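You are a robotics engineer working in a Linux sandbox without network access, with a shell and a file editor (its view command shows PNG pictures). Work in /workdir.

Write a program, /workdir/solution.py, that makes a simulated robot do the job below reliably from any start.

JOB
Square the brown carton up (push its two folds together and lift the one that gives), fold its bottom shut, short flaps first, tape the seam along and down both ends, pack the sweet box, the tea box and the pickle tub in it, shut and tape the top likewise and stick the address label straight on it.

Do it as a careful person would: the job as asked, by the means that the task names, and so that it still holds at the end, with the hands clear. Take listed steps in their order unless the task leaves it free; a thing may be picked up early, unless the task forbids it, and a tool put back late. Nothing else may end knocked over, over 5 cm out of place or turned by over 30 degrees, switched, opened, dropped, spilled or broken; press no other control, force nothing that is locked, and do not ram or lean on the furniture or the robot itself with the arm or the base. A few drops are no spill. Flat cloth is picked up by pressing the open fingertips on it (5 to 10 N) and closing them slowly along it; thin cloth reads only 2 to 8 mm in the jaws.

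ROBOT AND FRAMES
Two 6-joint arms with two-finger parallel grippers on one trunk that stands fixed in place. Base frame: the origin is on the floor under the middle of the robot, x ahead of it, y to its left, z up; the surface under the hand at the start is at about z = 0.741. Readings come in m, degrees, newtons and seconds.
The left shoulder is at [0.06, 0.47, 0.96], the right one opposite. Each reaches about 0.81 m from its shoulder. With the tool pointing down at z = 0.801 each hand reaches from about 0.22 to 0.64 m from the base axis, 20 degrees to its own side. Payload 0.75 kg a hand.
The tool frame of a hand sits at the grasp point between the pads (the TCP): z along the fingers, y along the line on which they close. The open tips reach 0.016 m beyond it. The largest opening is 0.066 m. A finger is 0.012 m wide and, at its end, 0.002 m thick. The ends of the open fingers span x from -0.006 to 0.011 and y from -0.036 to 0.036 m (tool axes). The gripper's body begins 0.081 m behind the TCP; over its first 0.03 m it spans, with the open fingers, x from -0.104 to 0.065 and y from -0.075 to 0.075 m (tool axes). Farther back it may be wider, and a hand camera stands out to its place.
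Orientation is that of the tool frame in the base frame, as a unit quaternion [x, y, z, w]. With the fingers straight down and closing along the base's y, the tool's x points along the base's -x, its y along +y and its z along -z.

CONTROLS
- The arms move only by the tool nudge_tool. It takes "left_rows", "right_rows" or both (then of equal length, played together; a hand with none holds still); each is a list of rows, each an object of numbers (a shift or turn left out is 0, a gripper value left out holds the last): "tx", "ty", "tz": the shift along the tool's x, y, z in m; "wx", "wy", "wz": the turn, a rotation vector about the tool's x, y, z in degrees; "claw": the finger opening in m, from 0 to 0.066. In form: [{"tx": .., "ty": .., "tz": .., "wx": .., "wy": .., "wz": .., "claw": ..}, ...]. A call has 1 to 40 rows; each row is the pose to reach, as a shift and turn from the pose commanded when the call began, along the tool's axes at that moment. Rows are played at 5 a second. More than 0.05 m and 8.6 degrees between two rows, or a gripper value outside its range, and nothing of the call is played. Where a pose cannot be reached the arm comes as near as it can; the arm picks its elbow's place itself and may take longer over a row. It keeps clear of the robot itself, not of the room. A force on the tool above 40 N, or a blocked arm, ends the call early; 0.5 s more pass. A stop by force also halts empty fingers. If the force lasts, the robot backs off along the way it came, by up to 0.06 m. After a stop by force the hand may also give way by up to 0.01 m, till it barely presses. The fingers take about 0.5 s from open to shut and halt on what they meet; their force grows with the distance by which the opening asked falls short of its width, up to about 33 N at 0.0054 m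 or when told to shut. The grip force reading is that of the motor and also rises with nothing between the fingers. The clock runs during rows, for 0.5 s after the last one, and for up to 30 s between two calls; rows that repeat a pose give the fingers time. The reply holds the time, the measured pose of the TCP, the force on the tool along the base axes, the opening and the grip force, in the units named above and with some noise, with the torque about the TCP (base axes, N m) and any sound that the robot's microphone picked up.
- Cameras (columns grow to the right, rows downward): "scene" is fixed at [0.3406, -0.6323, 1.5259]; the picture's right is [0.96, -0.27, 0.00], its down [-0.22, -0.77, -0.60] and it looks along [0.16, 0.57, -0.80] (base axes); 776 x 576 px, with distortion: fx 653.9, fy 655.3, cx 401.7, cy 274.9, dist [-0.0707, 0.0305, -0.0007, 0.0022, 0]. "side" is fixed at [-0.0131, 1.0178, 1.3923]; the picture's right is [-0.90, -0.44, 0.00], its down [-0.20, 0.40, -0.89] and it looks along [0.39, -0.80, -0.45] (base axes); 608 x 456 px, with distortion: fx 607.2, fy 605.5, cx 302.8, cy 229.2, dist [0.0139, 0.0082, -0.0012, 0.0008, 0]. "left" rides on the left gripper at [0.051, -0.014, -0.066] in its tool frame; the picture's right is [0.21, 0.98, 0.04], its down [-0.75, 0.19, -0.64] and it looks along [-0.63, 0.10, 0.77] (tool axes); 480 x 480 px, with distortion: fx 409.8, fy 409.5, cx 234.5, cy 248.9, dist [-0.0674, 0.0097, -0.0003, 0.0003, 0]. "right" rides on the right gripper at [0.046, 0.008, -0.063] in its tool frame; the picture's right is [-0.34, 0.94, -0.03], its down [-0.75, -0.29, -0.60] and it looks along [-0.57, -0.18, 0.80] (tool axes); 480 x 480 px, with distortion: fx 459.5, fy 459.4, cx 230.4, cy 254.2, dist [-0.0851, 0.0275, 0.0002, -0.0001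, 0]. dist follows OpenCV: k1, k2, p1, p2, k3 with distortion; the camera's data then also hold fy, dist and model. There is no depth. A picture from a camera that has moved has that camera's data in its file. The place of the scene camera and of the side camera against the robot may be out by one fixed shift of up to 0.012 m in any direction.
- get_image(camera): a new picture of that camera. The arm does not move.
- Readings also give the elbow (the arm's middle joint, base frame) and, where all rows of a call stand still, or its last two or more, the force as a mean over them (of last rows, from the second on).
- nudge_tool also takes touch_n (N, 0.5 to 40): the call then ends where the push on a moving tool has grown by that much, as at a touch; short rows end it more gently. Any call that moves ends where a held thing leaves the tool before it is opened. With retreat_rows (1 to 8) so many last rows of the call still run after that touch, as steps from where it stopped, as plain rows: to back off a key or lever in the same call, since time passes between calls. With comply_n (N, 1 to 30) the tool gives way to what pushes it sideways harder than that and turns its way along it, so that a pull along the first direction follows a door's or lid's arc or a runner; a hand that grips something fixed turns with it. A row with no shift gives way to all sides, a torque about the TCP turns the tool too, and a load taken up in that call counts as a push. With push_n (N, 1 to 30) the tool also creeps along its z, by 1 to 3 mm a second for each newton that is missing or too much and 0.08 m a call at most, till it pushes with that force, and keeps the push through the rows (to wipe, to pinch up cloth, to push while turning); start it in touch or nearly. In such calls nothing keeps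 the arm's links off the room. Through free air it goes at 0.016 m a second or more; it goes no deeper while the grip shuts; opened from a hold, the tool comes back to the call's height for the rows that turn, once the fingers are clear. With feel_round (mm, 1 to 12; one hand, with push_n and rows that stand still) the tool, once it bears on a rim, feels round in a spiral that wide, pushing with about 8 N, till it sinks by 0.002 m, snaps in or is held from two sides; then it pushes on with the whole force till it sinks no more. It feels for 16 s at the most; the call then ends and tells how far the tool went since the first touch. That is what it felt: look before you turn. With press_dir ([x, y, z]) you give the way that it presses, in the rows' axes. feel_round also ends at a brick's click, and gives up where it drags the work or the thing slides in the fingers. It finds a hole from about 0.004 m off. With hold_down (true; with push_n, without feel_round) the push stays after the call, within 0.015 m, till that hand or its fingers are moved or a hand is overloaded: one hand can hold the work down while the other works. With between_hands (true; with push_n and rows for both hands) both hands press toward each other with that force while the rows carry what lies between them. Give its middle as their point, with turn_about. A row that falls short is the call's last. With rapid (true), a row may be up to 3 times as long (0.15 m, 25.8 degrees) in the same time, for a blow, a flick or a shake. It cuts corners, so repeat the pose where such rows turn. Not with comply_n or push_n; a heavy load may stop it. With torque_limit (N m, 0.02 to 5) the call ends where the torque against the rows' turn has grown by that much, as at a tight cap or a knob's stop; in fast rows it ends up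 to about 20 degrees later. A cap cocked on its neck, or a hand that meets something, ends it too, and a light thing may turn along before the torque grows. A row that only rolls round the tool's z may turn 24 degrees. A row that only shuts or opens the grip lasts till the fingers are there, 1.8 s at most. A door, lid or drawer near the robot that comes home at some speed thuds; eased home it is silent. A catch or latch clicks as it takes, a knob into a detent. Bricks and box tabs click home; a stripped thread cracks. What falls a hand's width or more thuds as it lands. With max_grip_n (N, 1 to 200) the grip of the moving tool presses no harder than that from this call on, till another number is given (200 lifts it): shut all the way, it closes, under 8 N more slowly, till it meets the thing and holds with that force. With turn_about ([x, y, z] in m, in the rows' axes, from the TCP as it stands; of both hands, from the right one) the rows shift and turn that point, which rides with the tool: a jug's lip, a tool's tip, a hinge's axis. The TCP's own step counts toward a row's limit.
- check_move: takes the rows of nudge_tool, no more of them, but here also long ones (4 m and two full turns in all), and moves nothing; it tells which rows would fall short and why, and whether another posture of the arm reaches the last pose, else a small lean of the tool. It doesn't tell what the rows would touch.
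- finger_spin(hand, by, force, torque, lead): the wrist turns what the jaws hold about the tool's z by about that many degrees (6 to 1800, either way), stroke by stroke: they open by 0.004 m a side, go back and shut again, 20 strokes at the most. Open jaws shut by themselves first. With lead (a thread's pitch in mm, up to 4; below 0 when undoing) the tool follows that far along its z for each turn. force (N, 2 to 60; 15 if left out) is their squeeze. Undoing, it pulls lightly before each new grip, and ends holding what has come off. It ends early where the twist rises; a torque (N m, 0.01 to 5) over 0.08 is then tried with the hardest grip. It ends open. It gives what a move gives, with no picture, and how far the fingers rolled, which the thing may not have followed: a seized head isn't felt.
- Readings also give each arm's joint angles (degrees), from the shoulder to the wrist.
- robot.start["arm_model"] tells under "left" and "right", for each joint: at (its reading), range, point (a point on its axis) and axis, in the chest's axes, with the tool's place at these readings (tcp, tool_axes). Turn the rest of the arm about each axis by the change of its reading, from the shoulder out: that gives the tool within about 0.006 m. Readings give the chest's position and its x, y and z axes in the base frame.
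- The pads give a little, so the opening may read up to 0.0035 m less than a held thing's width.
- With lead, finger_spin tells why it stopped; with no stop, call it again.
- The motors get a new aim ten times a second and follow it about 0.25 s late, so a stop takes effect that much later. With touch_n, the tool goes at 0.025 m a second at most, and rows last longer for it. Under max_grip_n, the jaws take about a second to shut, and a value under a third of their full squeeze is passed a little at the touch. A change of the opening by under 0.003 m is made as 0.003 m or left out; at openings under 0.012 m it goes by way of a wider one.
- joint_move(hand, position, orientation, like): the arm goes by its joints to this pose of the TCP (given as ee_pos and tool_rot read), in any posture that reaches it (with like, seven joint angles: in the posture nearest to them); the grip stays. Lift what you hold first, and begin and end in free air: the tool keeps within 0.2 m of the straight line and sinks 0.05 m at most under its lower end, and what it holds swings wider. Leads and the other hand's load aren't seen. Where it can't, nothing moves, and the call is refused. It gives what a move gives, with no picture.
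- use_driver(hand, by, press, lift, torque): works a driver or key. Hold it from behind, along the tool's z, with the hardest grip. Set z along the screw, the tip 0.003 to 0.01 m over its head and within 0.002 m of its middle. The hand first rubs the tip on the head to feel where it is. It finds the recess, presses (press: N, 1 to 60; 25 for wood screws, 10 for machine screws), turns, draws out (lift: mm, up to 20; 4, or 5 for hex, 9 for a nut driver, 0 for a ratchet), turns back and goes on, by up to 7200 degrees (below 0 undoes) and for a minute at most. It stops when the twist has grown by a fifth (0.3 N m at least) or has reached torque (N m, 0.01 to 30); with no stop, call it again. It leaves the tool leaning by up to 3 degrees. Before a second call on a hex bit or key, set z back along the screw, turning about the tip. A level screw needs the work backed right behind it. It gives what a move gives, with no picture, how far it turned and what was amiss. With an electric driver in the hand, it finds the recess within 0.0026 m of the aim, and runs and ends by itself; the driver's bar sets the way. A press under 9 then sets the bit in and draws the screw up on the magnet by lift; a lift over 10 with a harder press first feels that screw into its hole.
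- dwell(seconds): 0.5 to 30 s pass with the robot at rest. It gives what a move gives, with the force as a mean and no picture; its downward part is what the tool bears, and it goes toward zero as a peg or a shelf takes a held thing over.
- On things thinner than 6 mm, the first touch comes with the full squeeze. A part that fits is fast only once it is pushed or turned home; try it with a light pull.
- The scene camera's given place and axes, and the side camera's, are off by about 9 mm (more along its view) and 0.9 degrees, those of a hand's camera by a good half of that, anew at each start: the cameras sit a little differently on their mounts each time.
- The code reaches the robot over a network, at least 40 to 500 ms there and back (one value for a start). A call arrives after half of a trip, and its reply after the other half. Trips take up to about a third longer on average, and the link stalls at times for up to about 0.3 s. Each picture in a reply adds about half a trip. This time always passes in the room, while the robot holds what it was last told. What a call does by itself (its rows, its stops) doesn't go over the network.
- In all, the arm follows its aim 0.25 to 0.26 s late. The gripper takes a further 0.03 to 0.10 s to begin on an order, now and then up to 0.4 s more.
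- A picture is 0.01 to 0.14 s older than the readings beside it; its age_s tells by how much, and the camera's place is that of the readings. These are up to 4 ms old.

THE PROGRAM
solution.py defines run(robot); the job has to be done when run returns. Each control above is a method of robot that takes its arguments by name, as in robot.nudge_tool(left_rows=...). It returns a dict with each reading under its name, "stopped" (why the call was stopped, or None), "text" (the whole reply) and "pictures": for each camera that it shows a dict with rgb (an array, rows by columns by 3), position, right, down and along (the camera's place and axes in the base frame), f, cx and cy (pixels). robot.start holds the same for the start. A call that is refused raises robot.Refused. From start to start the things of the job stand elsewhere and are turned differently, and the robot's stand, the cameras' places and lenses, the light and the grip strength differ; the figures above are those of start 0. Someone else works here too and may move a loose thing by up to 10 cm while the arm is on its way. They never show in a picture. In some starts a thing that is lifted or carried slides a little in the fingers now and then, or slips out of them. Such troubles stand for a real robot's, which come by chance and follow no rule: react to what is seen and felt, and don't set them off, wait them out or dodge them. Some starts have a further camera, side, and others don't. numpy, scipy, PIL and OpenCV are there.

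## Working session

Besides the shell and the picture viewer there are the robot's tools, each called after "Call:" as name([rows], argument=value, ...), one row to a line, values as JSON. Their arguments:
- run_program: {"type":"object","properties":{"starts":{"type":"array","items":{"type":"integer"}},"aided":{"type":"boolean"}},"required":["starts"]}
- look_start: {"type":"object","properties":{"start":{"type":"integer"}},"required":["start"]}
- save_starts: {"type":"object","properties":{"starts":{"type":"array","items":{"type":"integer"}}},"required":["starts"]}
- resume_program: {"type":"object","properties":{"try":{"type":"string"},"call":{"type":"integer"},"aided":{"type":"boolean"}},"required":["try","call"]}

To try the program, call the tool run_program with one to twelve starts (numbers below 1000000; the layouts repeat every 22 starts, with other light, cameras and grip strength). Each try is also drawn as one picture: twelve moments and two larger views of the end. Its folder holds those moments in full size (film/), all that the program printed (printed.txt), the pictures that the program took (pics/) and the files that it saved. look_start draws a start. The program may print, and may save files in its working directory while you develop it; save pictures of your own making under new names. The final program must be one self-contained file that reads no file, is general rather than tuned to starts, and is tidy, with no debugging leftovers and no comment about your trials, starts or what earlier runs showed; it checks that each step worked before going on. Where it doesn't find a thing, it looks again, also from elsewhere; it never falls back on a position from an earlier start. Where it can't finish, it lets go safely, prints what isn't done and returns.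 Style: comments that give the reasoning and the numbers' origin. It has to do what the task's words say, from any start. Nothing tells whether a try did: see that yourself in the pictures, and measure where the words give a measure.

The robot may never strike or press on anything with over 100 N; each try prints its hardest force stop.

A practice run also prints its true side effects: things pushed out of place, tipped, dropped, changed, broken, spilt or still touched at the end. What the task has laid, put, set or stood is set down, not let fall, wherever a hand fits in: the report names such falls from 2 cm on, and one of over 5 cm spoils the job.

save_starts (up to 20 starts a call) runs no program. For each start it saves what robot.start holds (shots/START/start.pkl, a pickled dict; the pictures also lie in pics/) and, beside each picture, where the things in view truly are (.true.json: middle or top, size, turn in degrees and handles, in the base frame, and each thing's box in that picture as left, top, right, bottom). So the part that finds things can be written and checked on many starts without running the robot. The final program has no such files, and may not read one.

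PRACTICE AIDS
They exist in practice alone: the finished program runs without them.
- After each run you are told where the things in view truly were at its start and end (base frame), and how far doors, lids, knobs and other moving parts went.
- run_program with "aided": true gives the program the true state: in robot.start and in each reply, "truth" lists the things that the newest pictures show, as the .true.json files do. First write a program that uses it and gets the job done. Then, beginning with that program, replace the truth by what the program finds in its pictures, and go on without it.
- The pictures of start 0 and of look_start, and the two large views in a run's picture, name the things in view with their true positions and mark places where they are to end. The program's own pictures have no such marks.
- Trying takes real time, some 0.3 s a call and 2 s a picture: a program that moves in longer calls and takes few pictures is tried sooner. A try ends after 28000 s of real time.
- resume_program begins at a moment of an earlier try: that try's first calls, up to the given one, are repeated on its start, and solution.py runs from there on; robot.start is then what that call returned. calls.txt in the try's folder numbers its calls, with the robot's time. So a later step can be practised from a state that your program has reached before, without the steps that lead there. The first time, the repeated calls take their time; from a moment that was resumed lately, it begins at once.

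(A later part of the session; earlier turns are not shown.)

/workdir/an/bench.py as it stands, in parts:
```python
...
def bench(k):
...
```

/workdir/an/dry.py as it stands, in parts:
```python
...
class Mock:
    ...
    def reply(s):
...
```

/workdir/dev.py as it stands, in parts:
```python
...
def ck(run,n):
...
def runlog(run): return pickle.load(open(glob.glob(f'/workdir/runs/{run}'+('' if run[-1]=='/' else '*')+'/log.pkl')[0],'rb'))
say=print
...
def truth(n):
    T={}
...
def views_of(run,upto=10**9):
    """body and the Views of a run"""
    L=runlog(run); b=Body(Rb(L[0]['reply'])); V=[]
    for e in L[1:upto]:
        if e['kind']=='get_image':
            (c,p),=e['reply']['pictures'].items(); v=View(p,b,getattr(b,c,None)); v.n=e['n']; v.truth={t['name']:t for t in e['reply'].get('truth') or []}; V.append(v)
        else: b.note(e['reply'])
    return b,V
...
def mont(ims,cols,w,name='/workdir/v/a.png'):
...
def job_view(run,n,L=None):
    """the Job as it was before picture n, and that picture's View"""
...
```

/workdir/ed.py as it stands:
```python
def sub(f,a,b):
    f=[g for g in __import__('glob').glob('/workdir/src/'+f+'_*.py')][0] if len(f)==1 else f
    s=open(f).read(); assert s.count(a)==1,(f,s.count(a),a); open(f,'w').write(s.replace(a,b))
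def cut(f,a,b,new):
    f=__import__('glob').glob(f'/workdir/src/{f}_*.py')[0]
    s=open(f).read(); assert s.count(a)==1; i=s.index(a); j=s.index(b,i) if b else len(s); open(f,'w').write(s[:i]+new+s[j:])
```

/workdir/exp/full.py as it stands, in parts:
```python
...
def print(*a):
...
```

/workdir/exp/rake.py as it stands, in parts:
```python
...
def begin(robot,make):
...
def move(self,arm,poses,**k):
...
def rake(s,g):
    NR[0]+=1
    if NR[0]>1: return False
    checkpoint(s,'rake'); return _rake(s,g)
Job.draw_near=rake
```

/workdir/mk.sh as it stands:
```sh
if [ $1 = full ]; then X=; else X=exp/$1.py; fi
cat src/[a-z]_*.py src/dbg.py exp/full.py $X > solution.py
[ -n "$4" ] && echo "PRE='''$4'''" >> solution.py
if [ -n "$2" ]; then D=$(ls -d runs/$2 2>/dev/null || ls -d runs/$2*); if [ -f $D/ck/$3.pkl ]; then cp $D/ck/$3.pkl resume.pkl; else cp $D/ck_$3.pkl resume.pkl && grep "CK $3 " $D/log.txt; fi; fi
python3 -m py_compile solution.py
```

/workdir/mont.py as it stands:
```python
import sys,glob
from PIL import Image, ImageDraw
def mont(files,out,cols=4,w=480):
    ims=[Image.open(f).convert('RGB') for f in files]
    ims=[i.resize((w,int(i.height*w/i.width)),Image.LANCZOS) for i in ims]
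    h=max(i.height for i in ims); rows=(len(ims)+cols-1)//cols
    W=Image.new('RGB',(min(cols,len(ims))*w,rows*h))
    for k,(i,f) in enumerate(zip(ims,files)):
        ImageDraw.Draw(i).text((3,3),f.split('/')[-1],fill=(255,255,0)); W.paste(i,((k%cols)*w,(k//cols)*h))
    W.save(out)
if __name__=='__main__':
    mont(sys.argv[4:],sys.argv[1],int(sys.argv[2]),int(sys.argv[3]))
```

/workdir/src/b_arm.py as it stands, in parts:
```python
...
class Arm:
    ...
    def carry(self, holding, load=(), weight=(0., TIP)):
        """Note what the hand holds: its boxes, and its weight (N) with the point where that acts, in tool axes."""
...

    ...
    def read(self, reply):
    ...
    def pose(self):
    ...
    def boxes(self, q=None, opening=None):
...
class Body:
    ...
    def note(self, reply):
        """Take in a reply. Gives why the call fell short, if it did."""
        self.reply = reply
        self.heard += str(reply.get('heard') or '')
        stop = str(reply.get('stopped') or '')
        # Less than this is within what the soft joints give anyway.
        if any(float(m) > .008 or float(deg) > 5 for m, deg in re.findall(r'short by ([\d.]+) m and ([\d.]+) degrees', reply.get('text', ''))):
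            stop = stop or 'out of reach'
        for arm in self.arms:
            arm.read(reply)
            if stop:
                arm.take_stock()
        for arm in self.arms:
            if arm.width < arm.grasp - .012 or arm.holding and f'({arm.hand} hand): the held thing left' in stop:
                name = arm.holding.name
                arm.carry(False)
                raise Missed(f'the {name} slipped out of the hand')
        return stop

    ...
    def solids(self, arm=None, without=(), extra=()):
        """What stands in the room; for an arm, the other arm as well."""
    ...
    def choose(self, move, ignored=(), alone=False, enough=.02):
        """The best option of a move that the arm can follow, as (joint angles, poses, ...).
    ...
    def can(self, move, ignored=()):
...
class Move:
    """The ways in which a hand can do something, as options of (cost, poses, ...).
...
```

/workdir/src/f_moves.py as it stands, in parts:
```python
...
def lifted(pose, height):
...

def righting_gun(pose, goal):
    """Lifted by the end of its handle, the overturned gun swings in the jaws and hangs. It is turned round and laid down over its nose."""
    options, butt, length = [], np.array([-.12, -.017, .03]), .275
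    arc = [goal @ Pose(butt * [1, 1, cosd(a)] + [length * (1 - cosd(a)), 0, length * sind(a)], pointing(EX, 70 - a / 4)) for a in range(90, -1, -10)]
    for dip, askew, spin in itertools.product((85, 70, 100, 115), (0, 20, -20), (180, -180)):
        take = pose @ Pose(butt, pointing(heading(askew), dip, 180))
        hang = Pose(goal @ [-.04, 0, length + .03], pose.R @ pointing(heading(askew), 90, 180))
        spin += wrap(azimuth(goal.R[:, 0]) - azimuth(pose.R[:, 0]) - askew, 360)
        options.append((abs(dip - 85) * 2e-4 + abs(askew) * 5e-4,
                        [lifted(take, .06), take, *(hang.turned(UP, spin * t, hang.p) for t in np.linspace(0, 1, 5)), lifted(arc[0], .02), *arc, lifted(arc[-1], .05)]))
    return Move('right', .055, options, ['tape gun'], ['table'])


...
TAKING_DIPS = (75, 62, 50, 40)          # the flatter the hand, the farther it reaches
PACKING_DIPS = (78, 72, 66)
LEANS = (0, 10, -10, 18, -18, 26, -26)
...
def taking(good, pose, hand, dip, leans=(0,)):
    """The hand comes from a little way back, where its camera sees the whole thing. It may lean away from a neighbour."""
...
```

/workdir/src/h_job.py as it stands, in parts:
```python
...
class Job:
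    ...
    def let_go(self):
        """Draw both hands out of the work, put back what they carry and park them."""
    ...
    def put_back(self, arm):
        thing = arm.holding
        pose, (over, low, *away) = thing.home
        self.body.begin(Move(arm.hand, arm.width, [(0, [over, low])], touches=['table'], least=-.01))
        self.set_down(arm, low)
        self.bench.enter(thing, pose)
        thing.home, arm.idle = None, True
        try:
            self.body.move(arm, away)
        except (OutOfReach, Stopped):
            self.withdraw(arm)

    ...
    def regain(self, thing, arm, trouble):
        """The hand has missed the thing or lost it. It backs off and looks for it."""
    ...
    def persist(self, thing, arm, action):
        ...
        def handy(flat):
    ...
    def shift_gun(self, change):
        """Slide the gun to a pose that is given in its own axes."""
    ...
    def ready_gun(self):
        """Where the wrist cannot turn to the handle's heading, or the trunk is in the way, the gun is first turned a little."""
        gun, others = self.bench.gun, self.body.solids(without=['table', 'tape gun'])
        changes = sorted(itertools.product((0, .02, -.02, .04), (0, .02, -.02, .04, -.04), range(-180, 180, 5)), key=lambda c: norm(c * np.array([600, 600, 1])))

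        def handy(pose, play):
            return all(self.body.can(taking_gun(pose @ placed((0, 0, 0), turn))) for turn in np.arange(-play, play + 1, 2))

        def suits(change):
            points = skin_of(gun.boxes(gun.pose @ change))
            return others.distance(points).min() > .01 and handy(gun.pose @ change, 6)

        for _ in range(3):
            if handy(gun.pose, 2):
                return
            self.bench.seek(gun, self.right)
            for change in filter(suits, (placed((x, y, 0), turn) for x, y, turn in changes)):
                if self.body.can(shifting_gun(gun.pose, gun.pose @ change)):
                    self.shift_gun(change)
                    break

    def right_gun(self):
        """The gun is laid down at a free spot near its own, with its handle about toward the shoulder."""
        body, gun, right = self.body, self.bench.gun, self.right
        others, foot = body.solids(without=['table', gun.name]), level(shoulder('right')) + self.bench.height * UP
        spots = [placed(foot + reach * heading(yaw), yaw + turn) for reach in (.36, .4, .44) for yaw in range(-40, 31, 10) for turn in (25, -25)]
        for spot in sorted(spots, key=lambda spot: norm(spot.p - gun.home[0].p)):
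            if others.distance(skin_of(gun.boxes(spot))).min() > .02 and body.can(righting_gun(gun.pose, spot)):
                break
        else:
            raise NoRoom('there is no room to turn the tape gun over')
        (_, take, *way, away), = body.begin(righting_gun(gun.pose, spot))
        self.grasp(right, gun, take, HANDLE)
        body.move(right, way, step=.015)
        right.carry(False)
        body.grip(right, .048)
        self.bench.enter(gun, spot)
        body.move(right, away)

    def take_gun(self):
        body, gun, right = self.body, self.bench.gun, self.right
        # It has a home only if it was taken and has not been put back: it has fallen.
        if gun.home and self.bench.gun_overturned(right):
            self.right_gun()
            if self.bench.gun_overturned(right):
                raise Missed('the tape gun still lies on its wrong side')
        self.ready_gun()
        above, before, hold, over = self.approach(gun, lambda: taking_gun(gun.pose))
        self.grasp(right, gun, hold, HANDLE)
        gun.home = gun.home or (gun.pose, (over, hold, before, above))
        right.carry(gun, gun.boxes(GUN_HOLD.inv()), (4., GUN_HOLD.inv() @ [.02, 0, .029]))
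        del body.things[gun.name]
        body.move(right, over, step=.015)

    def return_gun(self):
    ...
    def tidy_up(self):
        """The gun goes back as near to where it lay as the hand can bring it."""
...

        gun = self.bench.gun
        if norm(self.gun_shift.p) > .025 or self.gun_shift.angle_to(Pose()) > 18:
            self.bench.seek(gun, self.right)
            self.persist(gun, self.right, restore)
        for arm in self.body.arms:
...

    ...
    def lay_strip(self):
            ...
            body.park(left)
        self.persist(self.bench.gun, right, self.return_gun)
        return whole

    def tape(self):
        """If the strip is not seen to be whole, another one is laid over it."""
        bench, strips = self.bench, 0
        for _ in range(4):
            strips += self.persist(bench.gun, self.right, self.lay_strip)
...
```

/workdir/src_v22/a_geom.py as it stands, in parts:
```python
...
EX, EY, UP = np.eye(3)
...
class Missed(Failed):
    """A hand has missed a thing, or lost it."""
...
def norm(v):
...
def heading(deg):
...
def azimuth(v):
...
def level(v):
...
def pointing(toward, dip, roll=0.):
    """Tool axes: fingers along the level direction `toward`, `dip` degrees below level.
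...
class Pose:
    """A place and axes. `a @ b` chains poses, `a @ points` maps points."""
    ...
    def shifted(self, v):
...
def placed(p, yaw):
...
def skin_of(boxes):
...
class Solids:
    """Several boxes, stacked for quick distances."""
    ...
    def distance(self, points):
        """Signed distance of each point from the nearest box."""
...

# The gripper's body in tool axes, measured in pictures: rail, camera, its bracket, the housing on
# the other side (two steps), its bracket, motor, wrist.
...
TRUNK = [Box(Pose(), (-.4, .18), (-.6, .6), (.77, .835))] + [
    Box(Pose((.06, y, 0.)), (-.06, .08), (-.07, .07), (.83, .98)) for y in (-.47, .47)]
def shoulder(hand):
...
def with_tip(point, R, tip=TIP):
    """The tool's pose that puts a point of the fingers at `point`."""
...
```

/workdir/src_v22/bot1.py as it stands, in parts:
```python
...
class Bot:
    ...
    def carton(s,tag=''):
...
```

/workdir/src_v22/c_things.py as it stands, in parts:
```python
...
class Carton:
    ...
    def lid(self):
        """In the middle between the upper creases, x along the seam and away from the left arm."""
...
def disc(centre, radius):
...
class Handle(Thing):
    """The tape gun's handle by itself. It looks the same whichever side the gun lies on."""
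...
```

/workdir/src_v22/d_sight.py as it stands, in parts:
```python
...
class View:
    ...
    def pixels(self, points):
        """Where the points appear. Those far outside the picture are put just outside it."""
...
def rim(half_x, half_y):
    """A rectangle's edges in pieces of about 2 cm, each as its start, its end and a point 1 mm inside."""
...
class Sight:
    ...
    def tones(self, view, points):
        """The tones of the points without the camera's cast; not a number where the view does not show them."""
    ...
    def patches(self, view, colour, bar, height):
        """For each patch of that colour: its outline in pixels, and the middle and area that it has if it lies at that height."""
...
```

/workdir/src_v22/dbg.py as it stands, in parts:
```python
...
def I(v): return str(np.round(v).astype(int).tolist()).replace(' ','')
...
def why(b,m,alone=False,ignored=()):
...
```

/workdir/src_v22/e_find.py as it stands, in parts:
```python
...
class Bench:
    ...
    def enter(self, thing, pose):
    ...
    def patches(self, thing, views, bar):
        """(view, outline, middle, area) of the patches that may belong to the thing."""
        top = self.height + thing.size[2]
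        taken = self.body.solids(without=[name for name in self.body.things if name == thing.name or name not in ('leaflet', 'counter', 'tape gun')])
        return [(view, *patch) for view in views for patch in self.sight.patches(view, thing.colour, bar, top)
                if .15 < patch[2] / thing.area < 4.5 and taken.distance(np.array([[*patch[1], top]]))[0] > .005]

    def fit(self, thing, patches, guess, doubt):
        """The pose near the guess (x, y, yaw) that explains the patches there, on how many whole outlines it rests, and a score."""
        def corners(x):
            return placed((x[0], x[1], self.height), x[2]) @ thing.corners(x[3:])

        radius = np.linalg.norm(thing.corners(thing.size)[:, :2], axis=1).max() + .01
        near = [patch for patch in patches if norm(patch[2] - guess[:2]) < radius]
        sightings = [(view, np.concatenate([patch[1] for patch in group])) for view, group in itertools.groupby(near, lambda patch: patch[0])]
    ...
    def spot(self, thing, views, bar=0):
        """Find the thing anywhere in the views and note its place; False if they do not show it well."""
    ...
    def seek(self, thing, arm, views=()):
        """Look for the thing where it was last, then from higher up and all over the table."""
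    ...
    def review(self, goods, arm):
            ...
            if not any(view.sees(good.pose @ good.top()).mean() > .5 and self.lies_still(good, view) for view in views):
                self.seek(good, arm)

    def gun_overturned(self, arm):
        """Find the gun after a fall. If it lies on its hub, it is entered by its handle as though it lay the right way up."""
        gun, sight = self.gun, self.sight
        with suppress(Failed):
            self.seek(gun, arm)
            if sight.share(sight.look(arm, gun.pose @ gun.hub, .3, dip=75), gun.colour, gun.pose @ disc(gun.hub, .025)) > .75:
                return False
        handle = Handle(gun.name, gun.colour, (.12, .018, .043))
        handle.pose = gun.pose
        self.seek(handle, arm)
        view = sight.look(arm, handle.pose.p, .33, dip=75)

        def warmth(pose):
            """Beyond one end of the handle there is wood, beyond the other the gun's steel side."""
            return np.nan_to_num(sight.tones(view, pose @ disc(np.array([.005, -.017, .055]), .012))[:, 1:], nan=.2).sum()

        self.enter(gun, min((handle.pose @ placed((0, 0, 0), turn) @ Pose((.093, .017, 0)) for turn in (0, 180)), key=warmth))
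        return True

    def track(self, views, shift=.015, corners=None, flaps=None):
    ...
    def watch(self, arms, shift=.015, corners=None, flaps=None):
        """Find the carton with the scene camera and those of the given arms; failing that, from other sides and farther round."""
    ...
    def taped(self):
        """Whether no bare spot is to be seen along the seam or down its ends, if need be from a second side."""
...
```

```bash
cd /workdir && cat > an/cl.py <<'E'
import dev
from dev import *
ims=[]
for run,ns in(('112_start424/',(525,529)),('112_start426/',(559,563))):
    L={e['n']:e for e in runlog(run)}
    ns=[min((n for n in L if L[n]['kind']=='get_image' and 'left' in L[n]['reply']['pictures']),key=lambda n:abs(n-m)) for m in ns]
    for n in ns:
        job,v=job_view(run,n,L); im=v.rgb.copy(); g=job.bench.goods[0]
        for b in job.body.things['counter']:
            P=v.pixels(b.pose@(np.array([(-1,-1,-1),(1,-1,-1),(1,1,-1),(-1,1,-1)])*b.half)); 
            if np.isfinite(P).all(): cv2.polylines(im,[P.astype(np.int32)],True,(0,255,0))
        print(run,n,len(job.body.things['counter']),[(np.round(p[1],3),round(p[2]/g.area,2)) for p in job.bench.sight.patches(v,'pink',0,job.bench.height+.036)],len(job.bench.patches(g,[v],0)),[k for k in v.truth if 'carton' not in k])
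        ims.append(im)
mont(ims,4,400)
E
./py an/cl.py; sed -n '/^class Box/,/^def skin_of/p' src/a_geom.py
```

```text
112_start424/ 525 4 [(array([0.48, 0.52]), 1.02)] 0 ['sweet box', 'tea box', 'pickle tub', 'address label', 'roti cloth']
112_start424/ 529 4 [(array([0.48, 0.54]), 1.41)] 0 ['sweet box', 'tea box', 'pickle tub', 'address label', 'roti cloth']
112_start426/ 559 3 [(array([0.42, 0.37]), 1.25)] 1 ['sweet box', 'tea box', 'pickle tub', 'address label', 'roti cloth', 'leaflet']
112_start426/ 564 3 [(array([0.42, 0.37]), 1.1)] 1 ['sweet box', 'tea box', 'pickle tub', 'address label', 'roti cloth', 'leaflet']
class Box:
    """A block, given by its extents along the axes of a pose."""

    def __init__(self, pose, x, y, z):
        low, high = np.sort([x, y, z], axis=1).T
        self.pose, self.half = Pose(pose @ ((low + high) / 2), pose.R), (high - low) / 2

    def moved(self, pose):
        return Box(pose @ self.pose, *zip(-self.half, self.half))

    def skin(self, step=.016):
        """Points that cover the faces."""
        ticks = [np.linspace(-h, h, int(np.ceil(2 * h / step)) + 1) for h in self.half]
        grid = np.stack(np.meshgrid(*ticks), -1).reshape(-1, 3)
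        return self.pose @ grid[(np.abs(grid) > self.half - 1e-9).any(1)]


def skin_of(boxes):
```

View /workdir/v/a.png

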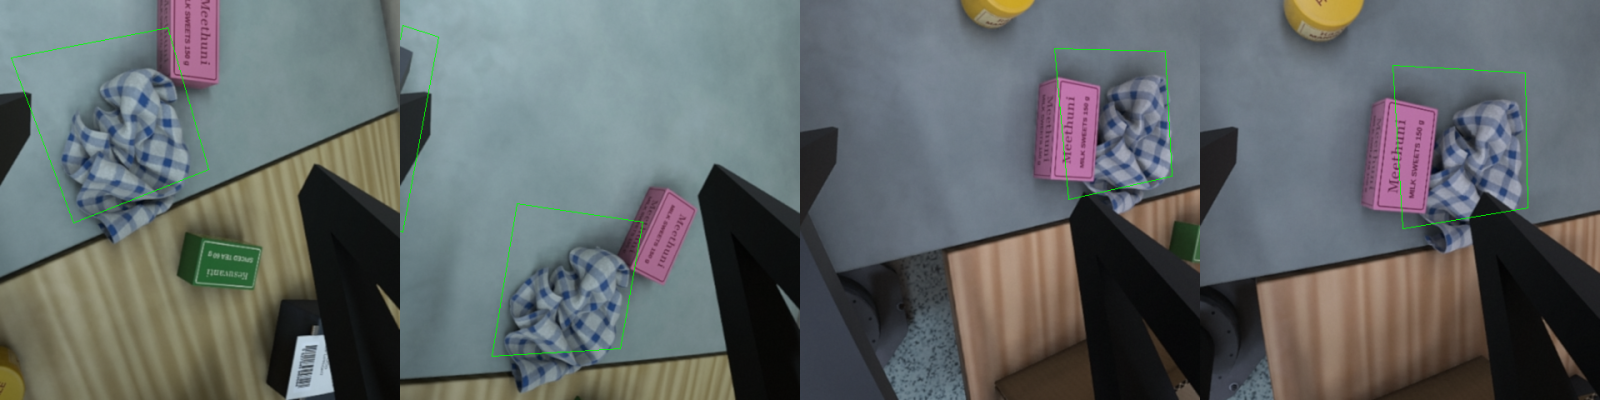

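```bash
cd /workdir && sed -n 10,27p src/b_arm.py && grep -n "carry(" src/h_job.py && cat > an/rim.py <<'E'
import dev
from dev import *
import re
for run in ('112_start430/',):
    L={e['n']:e for e in runlog(run)}
    for n in [int(m)-4 for m in re.findall(r'PRINT (\d+) the fingers came',open(f'runs/{run}log.txt').read())][:9]:
        n=max(k for k in L if k<=n+1 and L[k]['kind']=='get_image')
        job,v=job_view(run,n,L); B=job.bench; h=Handle('tape gun','red',(.12,.018,.043))
        if not B.spot(h,[v]): print(n,'no'); continue
        t=v.truth.get('red tape gun')
        print(n,I(h.pose.p*1e3),t and (t['handles'],t['yaw'],t['tilt']),'wood',round(B.sight.wood,2))
        for turn in (0,180):
            p=h.pose@placed((0,0,0),turn)@Pose((.093,.017,0)); T=B.sight.tones(v,p@disc(np.array([.005,-.017,.055]),.012))
            print('   ',round(azimuth(p.R[:,0])),np.nanmedian(T,0),np.isnan(T[:,0]).sum())
E
./py an/rim.py 2>&1 | grep -v Warn
```

```text
class Arm:
    """One arm's state. Poses are true ones: the readings, corrected by `errors`."""

    def __init__(self, hand):
        self.hand = hand
        # Joint offsets (6, rad), shift and tilt of the arm's foot (3 + 3), and of its camera (3 + 3).
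        self.errors = np.zeros(18)
        self.drag = np.zeros(6)         # -1..1: which way each joint's friction last held it back
        self.trim = np.zeros(3)         # added to the aim where the hand came to rest beside it
        self.idle = True                # it may be moved out of the other arm's way
        self.carry(False)

    def carry(self, holding, load=(), weight=(0., TIP)):
        """Note what the hand holds: its boxes, and its weight (N) with the point where that acts, in tool axes."""
        self.holding, self.load, self.weight = holding, load, weight
        self.grasp = self.width if holding else 0.

    def foot(self):
109:        arm.carry(thing)
120:        arm.carry(False)
169:        arm.carry(good, good.boxes(good_hold(good, dip).inv()))
579:        right.carry(False)
621:        right.carry(False)
637:        right.carry(gun, gun.boxes(GUN_HOLD.inv()), (4., GUN_HOLD.inv() @ [.02, 0, .029]))
846:        left.carry(label, [Box(pinch.inv() @ label.pose, (-.057, .057), (-.038, .038), label.size[2] + np.array([-.03, .005]))])
856:        left.carry(False)
710 [670,-230,735] ([[0.679, -0.232, 0.769]], 175.0, 90) wood 0.52
    -17 [5.35 0.04 0.04] 0
    163 [4.32 0.39 0.55] 0
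764 [671,-228,735] ([[0.681, -0.23, 0.769]], 175.0, 90) wood 0.52
    -15 [5.35 0.04 0.04] 7
    165 [4.28 0.39 0.55] 0
875 [673,-228,735] ([[0.683, -0.23, 0.769]], 176.0, 90) wood 0.52
    -15 [5.4  0.04 0.04] 9
    165 [4.35 0.39 0.55] 0
970 [673,-228,735] ([[0.683, -0.23, 0.769]], 176.0, 90) wood 0.52
    -15 [5.29 0.04 0.04] 12
    165 [4.25 0.39 0.56] 0
1033 no
1080 no
1138 no
1248 no
1302 [634,-226,735] ([[0.644, -0.227, 0.769]], 174.0, 90) wood 0.52
    -17 [5.32 0.04 0.04] 0
    163 [4.33 0.39 0.55] 0
```

```bash
cd /workdir && cp -r src src_v23 && cat > e111.py <<'E'
from ed import sub
# A: look for a lost thing under the hand
sub('b','''                name = arm.holding.name
                arm.carry(False)
                raise Missed(f'the {name} slipped out of the hand')
''','''                thing = arm.holding
                if thing.name not in self.things:       # it was in the air, so it is first looked for under the hand
                    thing.pose = thing.pose.shifted(level(arm.pose.p - thing.pose.p))
                arm.carry(False)
                raise Missed(f'the {thing.name} slipped out of the hand')
''')
# B
sub('e','''        """(view, outline, middle, area) of the patches that may belong to the thing."""
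        top = self.height + thing.size[2]
        taken = self.body.solids(without=[name for name in self.body.things if name == thing.name or name not in ('leaflet', 'counter', 'tape gun')])
        return [(view, *patch) for view in views for patch in self.sight.patches(view, thing.colour, bar, top)
                if .15 < patch[2] / thing.area < 4.5 and taken.distance(np.array([[*patch[1], top]]))[0] > .005]
''','''        """(view, outline, middle, area) of the patches that may belong to the thing.

        Those on the leaflet and the gun do not. Nor do those among the counter's clutter, unless the thing was last close by.
        """
        def free(middle):
            close = thing.pose and norm(middle - thing.pose.p[:2]) < .15
            taken = [box for name in {'leaflet', 'tape gun', *['counter'] * (not close)} - {thing.name} for box in self.body.things.get(name, ())]
            return Solids(TRUNK + taken).distance(np.array([[*middle, top]]))[0] > .005

        top = self.height + thing.size[2]
        return [(view, *patch) for view in views for patch in self.sight.patches(view, thing.colour, bar, top)
                if .15 < patch[2] / thing.area < 4.5 and free(patch[1])]
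''')
# C
sub('e','''                self.seek(good, arm)

    def gun_overturned(self, arm):
        """Find the gun after a fall. If it lies on its hub, it is entered by its handle as though it lay the right way up."""
''','''                self.seek(good, arm)
            self.trim_clutter(good)

    def trim_clutter(self, good):
        """The boxes round the counter's clutter take in its shadow, too. They are drawn in till a finger fits beside the good."""
        for box in self.body.things['counter']:
            gap = Solids([box]).distance(skin_of(good.boxes())).min()
            box.half[:2] = np.maximum(box.half[:2] - max(.015 - gap, 0), 0)

    def find_fallen_gun(self, arm):
        """Gives what it rests on: its side as it should, its hub or the roll's rim. It is entered as though it lay on its side."""
''')
sub('e','''> .75:
                return False
''','''> .75:
                return 'side'
''')
sub('e','''            """Beyond one end of the handle there is wood, beyond the other the gun's steel side."""
            return np.nan_to_num(sight.tones(view, pose @ disc(np.array([.005, -.017, .055]), .012))[:, 1:], nan=.2).sum()
''','''            """Beyond one end of the handle there is wood or the leaflet, beyond the other the gun's steel side or its roll."""
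            points = pose @ disc(np.array([.005, -.017, .055]), .012)
            on_leaflet = Solids(self.body.things['leaflet']).distance(points).min() < .02
            return np.nan_to_num(sight.tones(view, points)[:, 1:], nan=.2).sum(1).mean() + on_leaflet
''')
sub('e','''for turn in (0, 180)), key=warmth))
        return True
''','''for turn in (0, 180)), key=warmth))
        return 'hub' if warmth(gun.pose) < sight.wood else 'rim'
''')
sub('f','''def righting_gun(pose, goal):''','''def tipping_gun(pose, side):
    """Shut fingertips sweep across the roll, 7 cm up. They pass over a gun that lies flat, and tip one that stands on its rim."""
    options, points = [], [pose @ [.035, -.017 + side * y, .07] for y in (-.08, .05)]
    for dip, roll in itertools.product((85, 70, 55), (180, 90, -90, 0)):
        start, end = (with_tip(point, pointing(point - shoulder('right'), dip, roll)) for point in points)
        options.append((-dip * 4e-4, [lifted(start, .1), start, end, lifted(end, .05)]))
    return Move('right', 0., options, ['tape gun'])


def righting_gun(pose, goal):''')
sub('h','''    def right_gun(self):''','''    def tip_gun(self):
        """It is tipped to where it has room. The roll is about as brown as the table, so this is done beyond both ends of the handle."""
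        body, gun = self.body, self.bench.gun
        others = body.solids(without=['table', gun.name])
        for pose in (gun.pose, gun.pose @ placed((-.186, -.034, 0), 180)):
            side = max((-1, 1), key=lambda side: min(others.distance(skin_of(gun.boxes(pose @ Pose(.09 * side * EY)))).min(), 0))
            with suppress(NoRoom):
                (_, *way), = body.begin(tipping_gun(pose, side))
                body.move(self.right, way, step=.012)

    def right_gun(self):''')
sub('h','''        if gun.home and self.bench.gun_overturned(right):
            self.right_gun()
            if self.bench.gun_overturned(right):
                raise Missed('the tape gun still lies on its wrong side')
''','''        rest = self.bench.find_fallen_gun(right) if gun.home else 'side'
        if rest == 'rim':
            self.tip_gun()
            rest = self.bench.find_fallen_gun(right)
        if rest != 'side':
            self.right_gun()
            if self.bench.find_fallen_gun(right) != 'side':
                raise Missed('the tape gun still lies on its wrong side')
''')
sub('h','''        self.persist(self.bench.gun, right, self.return_gun)
        return whole
''','''        try:
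            self.persist(self.bench.gun, right, self.return_gun)
        except Failed as trouble:
            print(f'{trouble}; the tape gun is left for later')
            self.let_go()
        return whole
''')
sub('h','''        gun = self.bench.gun
        if norm(self.gun_shift.p)''','''        gun = self.bench.gun
        if gun.home:
            self.persist(gun, self.right, self.return_gun)
        if norm(self.gun_shift.p)''')
E
./py e111.py && grep -n "^def level" -A3 src/a_geom.py && sed -n '/^class Solids/,/def hide/p' src/a_geom.py | head -30; grep -a "CK s1[0-9]" runs/112_start430/log.txt runs/112_start424/log.txt runs/112_start426/log.txt; cat exp/rake.py
```

```text
74:def level(v):
75-    return np.array([v[0], v[1], 0.])
76-
77-
class Solids:
    """Several boxes, stacked for quick distances."""

    def __init__(self, boxes):
        self.R = np.concatenate([b.pose.R.T for b in boxes]).astype(np.float32)
        self.offset = np.concatenate([b.pose.p @ b.pose.R for b in boxes]).astype(np.float32)[:, None]
        self.half = np.concatenate([b.half for b in boxes]).astype(np.float32)[:, None]

    def distance(self, points):
        """Signed distance of each point from the nearest box."""
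        d = (np.abs(self.R @ points.T.astype(np.float32) - self.offset) - self.half).reshape(-1, 3, len(points))
        return (np.sqrt((np.maximum(d, 0) ** 2).sum(1)) + np.minimum(d.max(1), 0)).min(0)

    def hide(self, eye, points, grown=0.):
runs/112_start430/log.txt:== CK s10 #392 t=709.9
runs/112_start430/log.txt:== CK s11 #410 t=744.2
runs/112_start430/log.txt:== CK s12 #433 t=783.6
runs/112_start430/log.txt:== CK s13 #456 t=820.4
runs/112_start430/log.txt:== CK s14 #486 t=871.6
runs/112_start430/log.txt:== CK s15 #494 t=886.2
runs/112_start430/log.txt:== CK s16 #555 t=999.1
runs/112_start424/log.txt:== CK s10 #464 t=734.3
runs/112_start424/log.txt:== CK s11 #482 t=766.2
runs/112_start426/log.txt:== CK s10 #518 t=845.6
runs/112_start426/log.txt:== CK s11 #536 t=878.2

STOP=3
_begin0=begin
def begin(robot,make):
    if not os.path.exists('/workdir/resume.pkl'):
        pics = {c: robot.get_image(camera=c)['pictures'][c] for c in ('left', 'right', 'scene')}
        robot.start = {**robot.dwell(seconds=.5), 'pictures': pics, 'time':0}
        job=_begin0(robot,make); SPY.n=104; return job
    return _begin0(robot,make)
class Enough(BaseException): pass
_move=Body.move
def move(self,arm,poses,**k):
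    import sys
    if sys._getframe(1).f_code.co_name!='draw_near': return _move(self,arm,poses,**k)
    L=sys._getframe(1).f_locals; g=L['good']
    for p in (poses if isinstance(poses,list) else [poses]):
        _move(self,arm,p,**k); self.robot.get_image(camera='scene'); self.robot.get_image(camera='left')
        say('rk',SPY.n,'tip in box',I(g.pose.inv()@(arm.pose@TIP)*1e3),'aim',I(g.pose.inv()@(arm.aim@TIP)*1e3),'size',I(g.size*1e3),'trim',I(arm.trim*1e3),'F',I(arm.force),arm.width,'q',I(np.degrees(arm.q)),'true',I(np.array(SPY.T['tea box']['centre'])*1e3),'est',I(g.pose.p*1e3))
Body.move=move
_rake=Job.draw_near; NR=[0]
def rake(s,g):
    NR[0]+=1
    if NR[0]>1: return False
    checkpoint(s,'rake'); return _rake(s,g)
Job.draw_near=rake
```

```bash
cd /workdir && cat > e112.py <<'E'
from ed import sub
sub('h','''        except Failed as trouble:
            print(f'{trouble}; the tape gun is left for later')
''','''        except Failed as trouble:
            if right.holding:
                raise
            print(f'{trouble}; the tape gun is left for later')
''')
sub('h','''            self.persist(gun, self.right, self.return_gun)
        if norm(''','''            self.return_gun()
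        if norm(''')
E
./py e112.py; cat > exp/slips.py <<'E'

CASES=[('112_start424',495),('112_start426',550),('112_start430',598)]
_begin0=begin
def begin(robot,make):
    global unp
    u=unp; C=[u(f'/workdir/runs/{r}/ck/{n}.pkl') for r,n in CASES]
    c=min(C,key=lambda c:abs(c[2].body.reply['time']-robot.start['time']))
    if abs(c[2].body.reply['time']-robot.start['time'])<8:
        unp=lambda f:(c[0]+1,*c[1:]); globals()['PRE']=SLIP
    return _begin0(robot,make)
SLIP='''
arm=left if left.holding else right; thing=arm.holding
try: body.note(body.robot.start)
except Missed as e: job.regain(thing,arm,e)
if arm is right:
    try: job.return_gun()
    except Failed as e: print(e); job.let_go()
    bench.watch(body.arms[::-1]); say('taped',bench.taped()); job.k=17; globals()['STOP']=18
'''
E
ls runs/112_start424/ck/495.pkl runs/112_start426/ck/550.pkl runs/112_start430/ck/598.pkl; sh mk.sh slips; cat > an/tip.py <<'E'
import dev
from dev import *
L={e['n']:e for e in runlog('112_start430/')}
job,v=job_view('112_start430/',710,L); B=job.bench; h=Handle('tape gun','red',(.12,.018,.043)); B.spot(h,[v])
B.enter(B.gun,h.pose@placed((0,0,0),180)@Pose((.093,.017,0))); print(B.gun.pose.p,azimuth(B.gun.pose.R[:,0]),B.carton.lid.p,azimuth(B.carton.lid.R[:,0]))
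def begin(m):
    try: w=job.body.choose(m)[1]; print([I(p.p*1e3) for p in w],w[0].R[:,2])
    except NoRoom: why(job.body,m)
    raise NoRoom
job.body.begin=begin; job.tip_gun()
for run,n in(('112_start424/',529),('112_start426/',564)):
    job,v=job_view(run,n); B=job.bench; g=B.goods[0]; g.pose=placed([*v.truth['sweet box']['centre'][:2],B.height],0)
    print(B.spot(g,[v]),g.pose.p,azimuth(g.pose.R[:,0]),v.truth['sweet box'],v.truth['roti cloth'])
    for k in range(2):
        print([bool(job.body.can(taking(g,g.pose,'left',d,LEANS))) for d in PACKING_DIPS+TAKING_DIPS]); B.trim_clutter(g)
E
./py an/tip.py
```

```text
runs/112_start424/ck/495.pkl
runs/112_start426/ck/550.pkl
runs/112_start430/ck/598.pkl
[ 0.58 -0.22  0.74] 163.12159573134275 [ 0.43 -0.05  0.84] -25.122364799136893
['[569,-123,920]', '[569,-123,820]', '[530,-247,820]', '[530,-247,870]'] [ 0.28  0.19 -0.94]
WHY right opt9 f1 reach 0/10 p=[805,-189,918] q=None
True [0.49 0.54 0.74] 80.015717971462 {'name': 'sweet box', 'centre': [0.481, 0.545, 0.763], 'size': [0.102, 0.055, 0.037], 'yaw': -99.0, 'tilt': 0, 'foot_top_z': [0.745, 0.781]} {'name': 'roti cloth', 'centre': [0.408, 0.438, 0.764], 'corners': [[0.353, 0.477, 0.771], [0.362, 0.352, 0.768], [0.447, 0.381, 0.752], [0.451, 0.497, 0.772]], 'top_z': 0.798, 'own_corners': [[0.408, 0.492, 0.745], [0.442, 0.424, 0.745], [0.358, 0.36, 0.747], [0.353, 0.477, 0.771]], 'lies_open': 0.18}
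[False, False, False, False, False, False, False]
[True, True, True, True, True, True, True]
True [0.43 0.36 0.74] 67.09392141008033 {'name': 'sweet box', 'centre': [0.424, 0.367, 0.759], 'size': [0.097, 0.052, 0.035], 'yaw': 67.0, 'tilt': 0, 'foot_top_z': [0.741, 0.776]} {'name': 'roti cloth', 'centre': [0.509, 0.331, 0.76], 'corners': [[0.434, 0.269, 0.755], [0.515, 0.258, 0.752], [0.568, 0.381, 0.772], [0.481, 0.384, 0.772]], 'top_z': 0.793, 'own_corners': [[0.523, 0.372, 0.742], [0.536, 0.304, 0.742], [0.433, 0.274, 0.744], [0.481, 0.384, 0.772]], 'lies_open': 0.17}
[False, False, False, False, False, False, False]
[True, True, True, True, True, True, True]
```

Call:
resume_program(try="112_start430", call=599, aided=true)

```text
start 430: the program ran to its end; ended at 1315 s after 134 calls; force stops 0; side effects: none; picture: runs/113_start430/film.png
truly, at the start (base frame, m): brown carton middle [0.521, -0.136, 0.739], turned -100.0 degrees; sweet box middle [0.503, 0.224, 0.755], turned 170.0 degrees; brown carton inside top [0.477, -0.128, 0.816], turned -100.0 degrees; tea box middle [0.677, 0.255, 0.757], turned -166.0 degrees; pickle tub middle [0.443, 0.086, 0.758], turned -101.0 degrees; address label middle [0.617, 0.14, 0.813], turned -81.0 degrees; brown carton left bottom flap middle [0.443, -0.092, 0.746], turned to 0.0 degrees (shut 90.0, open 0.0); brown carton front bottom flap middle [0.434, -0.121, 0.739], turned to 0.0 degrees (shut 90.0, open 0.0); brown carton back bottom flap middle [0.409, -0.269, 0.748], turned to 0.0 degrees (shut 90.0, open 0.0); brown carton right bottom flap middle [0.407, -0.299, 0.742], turned to -0.0 degrees (shut 90.0, open 0.0); brown carton left wall middle [0.526, -0.106, 0.746], turned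 to 2.0 degrees (shut 90.0, open 0.0); brown carton back wall middle [0.496, -0.284, 0.748], turned to 178.0 degrees (shut 90.0, open 0.0); brown carton right wall middle [0.491, -0.314, 0.742], turned to 2.0 degrees (shut 90.0, open 0.0); brown carton left top flap middle [0.61, -0.121, 0.746], turned to 0.0 degrees (shut 90.0, open 0.0); roti cloth middle [0.558, 0.517, 0.756], its own corners [[0.564, 0.561, 0.738], [0.588, 0.496, 0.738], [0.494, 0.45, 0.74], [0.518, 0.564, 0.768]], 17% lying open; brown carton front top flap middle [0.609, -0.151, 0.739], turned to 0.0 degrees (shut 90.0, open 0.0)
truly, at the end (base frame, m): brown carton middle [0.402, -0.112, 0.79], turned 155.0 degrees; sweet box middle [0.489, -0.085, 0.762], turned 66.0 degrees; brown carton inside top [0.435, -0.042, 0.745], turned 155.0 degrees; pickle tub middle [0.423, -0.068, 0.761], turned -68.0 degrees; address label middle [0.449, -0.015, 0.842], turned -115.0 degrees; brown carton front top flap middle [0.418, -0.077, 0.84], turned to 90.2 degrees (shut 90.0, open 0.0); brown carton right top flap middle [0.37, -0.011, 0.837], turned to 90.0 degrees (shut 90.0, open 0.0); brown carton back top flap middle [0.445, -0.005, 0.84], turned to 90.3 degrees (shut 90.0, open 0.0); brown carton left top flap middle [0.493, -0.071, 0.837], turned to 90.0 degrees (shut 90.0, open 0.0); brown carton right wall middle [0.335, 0.004, 0.79], turned to 87.5 degrees (shut 90.0, open 0.0); brown carton back wall middle [0.461, 0.03, 0.79], turned to 92.5 degrees (shut 90.0, open 0.0); brown carton left wall middle [0.529, -0.086, 0.79], turned to 87.5 degrees (shut 90.0, open 0.0); brown carton front bottom flap middle [0.418, -0.077, 0.739], turned to 90.0 degrees (shut 90.0, open 0.0); brown carton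 right bottom flap middle [0.37, -0.011, 0.743], turned to 89.7 degrees (shut 90.0, open 0.0); brown carton left bottom flap middle [0.493, -0.071, 0.743], turned to 89.7 degrees (shut 90.0, open 0.0); brown carton back bottom flap middle [0.445, -0.005, 0.739], turned to 90.0 degrees (shut 90.0, open 0.0)
truly, parts that move: brown carton left bottom flap turns from 90 (shut) to 0 (open) degrees: 0 at the start, 0 to 116.1 on the way, 89.7 at the end; brown carton front bottom flap turns from 90 (shut) to 0 (open) degrees: 0 at the start, -1.7 to 90.4 on the way, 90 at the end; brown carton back bottom flap turns from 90 (shut) to 0 (open) degrees: 0 at the start, -21.3 to 90.4 on the way, 90 at the end; brown carton right bottom flap turns from 90 (shut) to 0 (open) degrees: -0 at the start, -0 to 108.1 on the way, 89.7 at the end; brown carton left wall turns from 90 (shut) to 0 (open) degrees: 2 at the start, 2 to 135 on the way, 87.5 at the end; brown carton back wall turns from 90 (shut) to 0 (open) degrees: 178 at the start, 45 to 178 on the way, 92.5 at the end; brown carton right wall turns from 90 (shut) to 0 (open) degrees: 2 at the start, 2 to 135 on the way, 87.5 at the end; brown carton left top flap turns from 90 (shut) to 0 (open) degrees: 0 at the start, -1.4 to 101.2 on the way, 90 at the end
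```

```bash
cd /workdir && ls -t runs | head -3 && cut -c1-200 runs/$(ls -t runs | head -1)/log.txt | grep -av "^TEXT\|False$" | head -60
```

```text
113_start430
112_start430
112_start427
PRINT 599 the tape gun slipped out of the hand; trying again |  []
spot #628 tape gun True ERR [55,43] 146
spot #644 tape gun True ERR [56,42] 146
spot #651 tape gun True ERR [79,15] -11
WHY the right arm finds no room for its move
WHY right opt9 f1 reach 0/10 p=[781,-316,918] q=None
share 665 red 1.0 30 30 
WHY the right arm finds no room for its move
WHY right opt0 f1 reach 0/6 p=[676,-159,852] q=None
PRINT 677 the right arm finds no room for its move | return_gun>take_gun>approach ['way, = body.begin(move())']
track #687 v3 0s share 0.45 moved [6,2,0] -0 corner 90 flaps [] | ERR [5,-1,0] -0.3 true corner 88 tilt 0 flaps []
== CK s17 #699 t=1252.3
-- sticking the label on
share 733 white 1.0 36 36 
real 240
```

```bash
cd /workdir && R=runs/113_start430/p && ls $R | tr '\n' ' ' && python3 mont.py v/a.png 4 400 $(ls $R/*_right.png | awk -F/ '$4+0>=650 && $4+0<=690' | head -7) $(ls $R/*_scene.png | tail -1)
```

```text
607_right.png 608_scene.png 611_right.png 612_scene.png 615_right.png 616_scene.png 619_right.png 620_scene.png 623_right.png 624_scene.png 627_right.png 628_scene.png 631_right.png 632_scene.png 635_right.png 636_scene.png 639_right.png 640_scene.png 643_right.png 644_scene.png 647_right.png 650_right.png 651_scene.png 654_right.png 661_right.png 662_scene.png 665_right.png 668_right.png 669_scene.png 672_right.png 673_scene.png 676_right.png 677_scene.png 682_right.png 686_left.png 687_scene.png 690_left.png 693_right.png 696_left.png 699_right.png 702_left.png 703_scene.png 733_right.png 
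```

View /workdir/v/a.png

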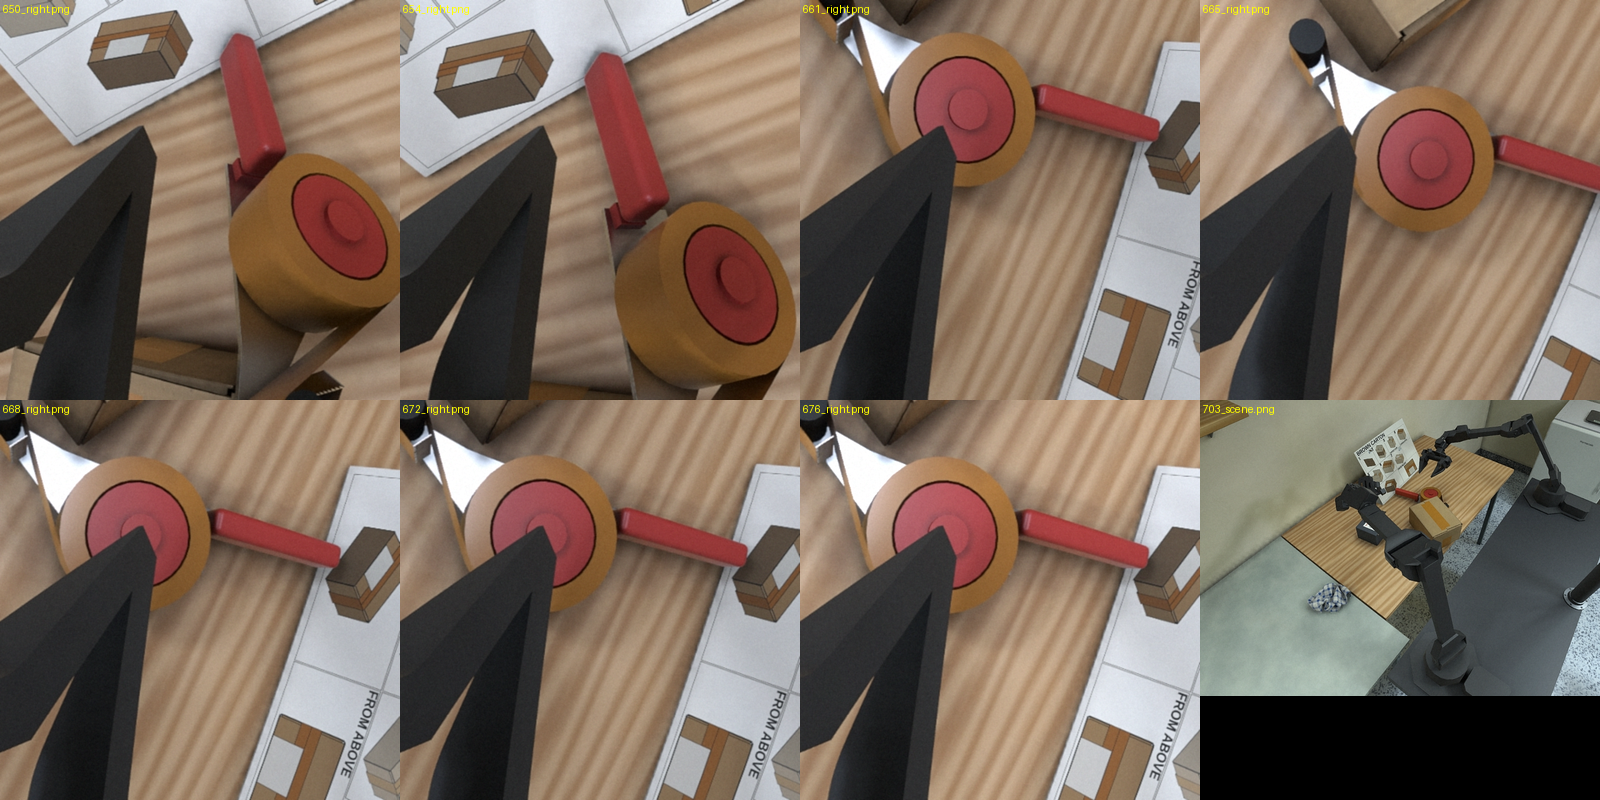

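```bash
cd /workdir && cat > e113.py <<'E'
from ed import sub
sub('f','''def righting_gun(pose, goal):
    """Lifted by the end of its handle, the overturned gun swings in the jaws and hangs. It is turned round and laid down over its nose."""
''','''def righting_gun(pose, goal, overturned):
    """Lifted by the end of its handle, the gun swings in the jaws and hangs. It is turned round and laid down over its nose."""
''')
sub('f','''    for dip, askew, spin in itertools.product((85, 70, 100, 115), (0, 20, -20), (180, -180)):
        take = pose @ Pose(butt, pointing(heading(askew), dip, 180))
        hang = Pose(goal @ [-.04, 0, length + .03], pose.R @ pointing(heading(askew), 90, 180))
''','''    for dip, askew, spin in itertools.product((85, 70, 100, 115, 130), (0, 20, -20), (180, -180) if overturned else (0, 360, -360)):
        take = pose @ Pose(butt, pointing(heading(askew), dip, spin))
        hang = Pose(goal @ [-.04, 0, length + .03], pose.R @ pointing(heading(askew), 90, spin))
''')
sub('h','''        """Where the wrist cannot turn to the handle's heading, or the trunk is in the way, the gun is first turned a little."""
''','''        """Where the wrist cannot turn to the handle's heading, or the trunk is in the way, the gun is first turned a little. Gives whether that did it."""
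''')
sub('h','''            if handy(gun.pose, 2):
                return
''','''            if handy(gun.pose, 2):
                return True
''')
sub('h','''                    self.shift_gun(change)
                    break

''','''                    self.shift_gun(change)
                    break
        return handy(gun.pose, 0)

''')
sub('h','def right_gun(self):','def right_gun(self, overturned):')
sub('h','body.can(righting_gun(gun.pose, spot))','body.can(righting_gun(gun.pose, spot, overturned))')
sub('h','body.begin(righting_gun(gun.pose, spot))','body.begin(righting_gun(gun.pose, spot, overturned))')
sub('h','''    def take_gun(self):
        body, gun, right = self.body, self.bench.gun, self.right
        # It has a home only if it was taken and has not been put back: it has fallen.
        rest = self.bench.find_fallen_gun(right) if gun.home else 'side'
        if rest == 'rim':
            self.tip_gun()
            rest = self.bench.find_fallen_gun(right)
        if rest != 'side':
            self.right_gun()
            if self.bench.find_fallen_gun(right) != 'side':
                raise Missed('the tape gun still lies on its wrong side')
''','''    def recover_gun(self):
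        """Bring the fallen gun to lie as the hand can take it."""
        rest = self.bench.find_fallen_gun(self.right)
        if rest == 'rim':
            self.tip_gun()
            rest = self.bench.find_fallen_gun(self.right)
        if rest != 'side' or not self.ready_gun():
            self.right_gun(rest != 'side')
            if self.bench.find_fallen_gun(self.right) != 'side':
                raise Missed('the tape gun still lies on its wrong side')

    def take_gun(self):
        body, gun, right = self.body, self.bench.gun, self.right
        # It has a home only if it was taken and has not been put back: it has fallen.
        if gun.home:
            self.recover_gun()
''')
E
./py e113.py && cat > an/tip2.py <<'E'
import dev
from dev import *
job=ck('113_start430/',676)[2]; b=job.body; gun=job.bench.gun
print(gun.pose.p,azimuth(gun.pose.R[:,0]),gun.home[0].p,azimuth(gun.home[0].R[:,0]))
spot=placed(level(shoulder('right'))+job.bench.height*UP+.4*heading(0),25)
why(b,righting_gun(gun.pose,spot,False))
def begin(m):
    path,w=b.choose(m)[:2]; print([I(p.p*1e3) for p in w],w[0].R[:,2]); raise Failed
b.begin=begin; t=time.time()
try: job.right_gun(False)
except Failed as e: print(repr(e),time.time()-t)
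E
./py an/tip2.py
```

```text
[ 0.59 -0.2   0.74] -166.57550829821318 [ 0.55 -0.51  0.74] 74.00818755999947
WHY right opt41 f1 reach 1/58 p=[707,-151,795] q=[25,68,34,-170,-38,165]
NoRoom('there is no room to turn the tape gun over') 5.332988262176514
```

```bash
cd /workdir && cat > an/tip3.py <<'E'
import dev
from dev import *
rng=np.random.default_rng(1); n=0
class Got(Exception): pass
def got(*a): raise Got
while n<40:
    job=ck('113_start430/',676)[2]; b=job.body; gun=job.bench.gun
    pose=placed((rng.uniform(.4,.66),rng.uniform(-.58,-.2),job.bench.height),rng.uniform(-180,180))
    if b.solids(without=['table','tape gun']).distance(skin_of(gun.boxes(pose))).min()<0: continue
    n+=1; job.bench.enter(gun,pose); job.bench.seek=lambda *a:None; job.shift_gun=got; b.begin=got; r=[]; t=time.time()
    for f in (job.ready_gun,lambda:job.right_gun(False),lambda:job.right_gun(True)):
        try: r.append(int(bool(f())))
        except Got: r.append(2)
        except NoRoom: r.append(0)
    print(I(pose.p[:2]*1e3),round(azimuth(pose.R[:,0])),'butt d',round(norm(level(pose@[-.12,-.017,0]-shoulder('right'))),2),r,round(time.time()-t),flush=True)
E
(./py an/tip3.py > /tmp/tip3.txt 2>&1 &) ; sed -i "s/^if arm is right:/globals()['STOP']=12\nif arm is right:/" exp/slips.py; sh mk.sh slips
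```

```text
(no output)
```

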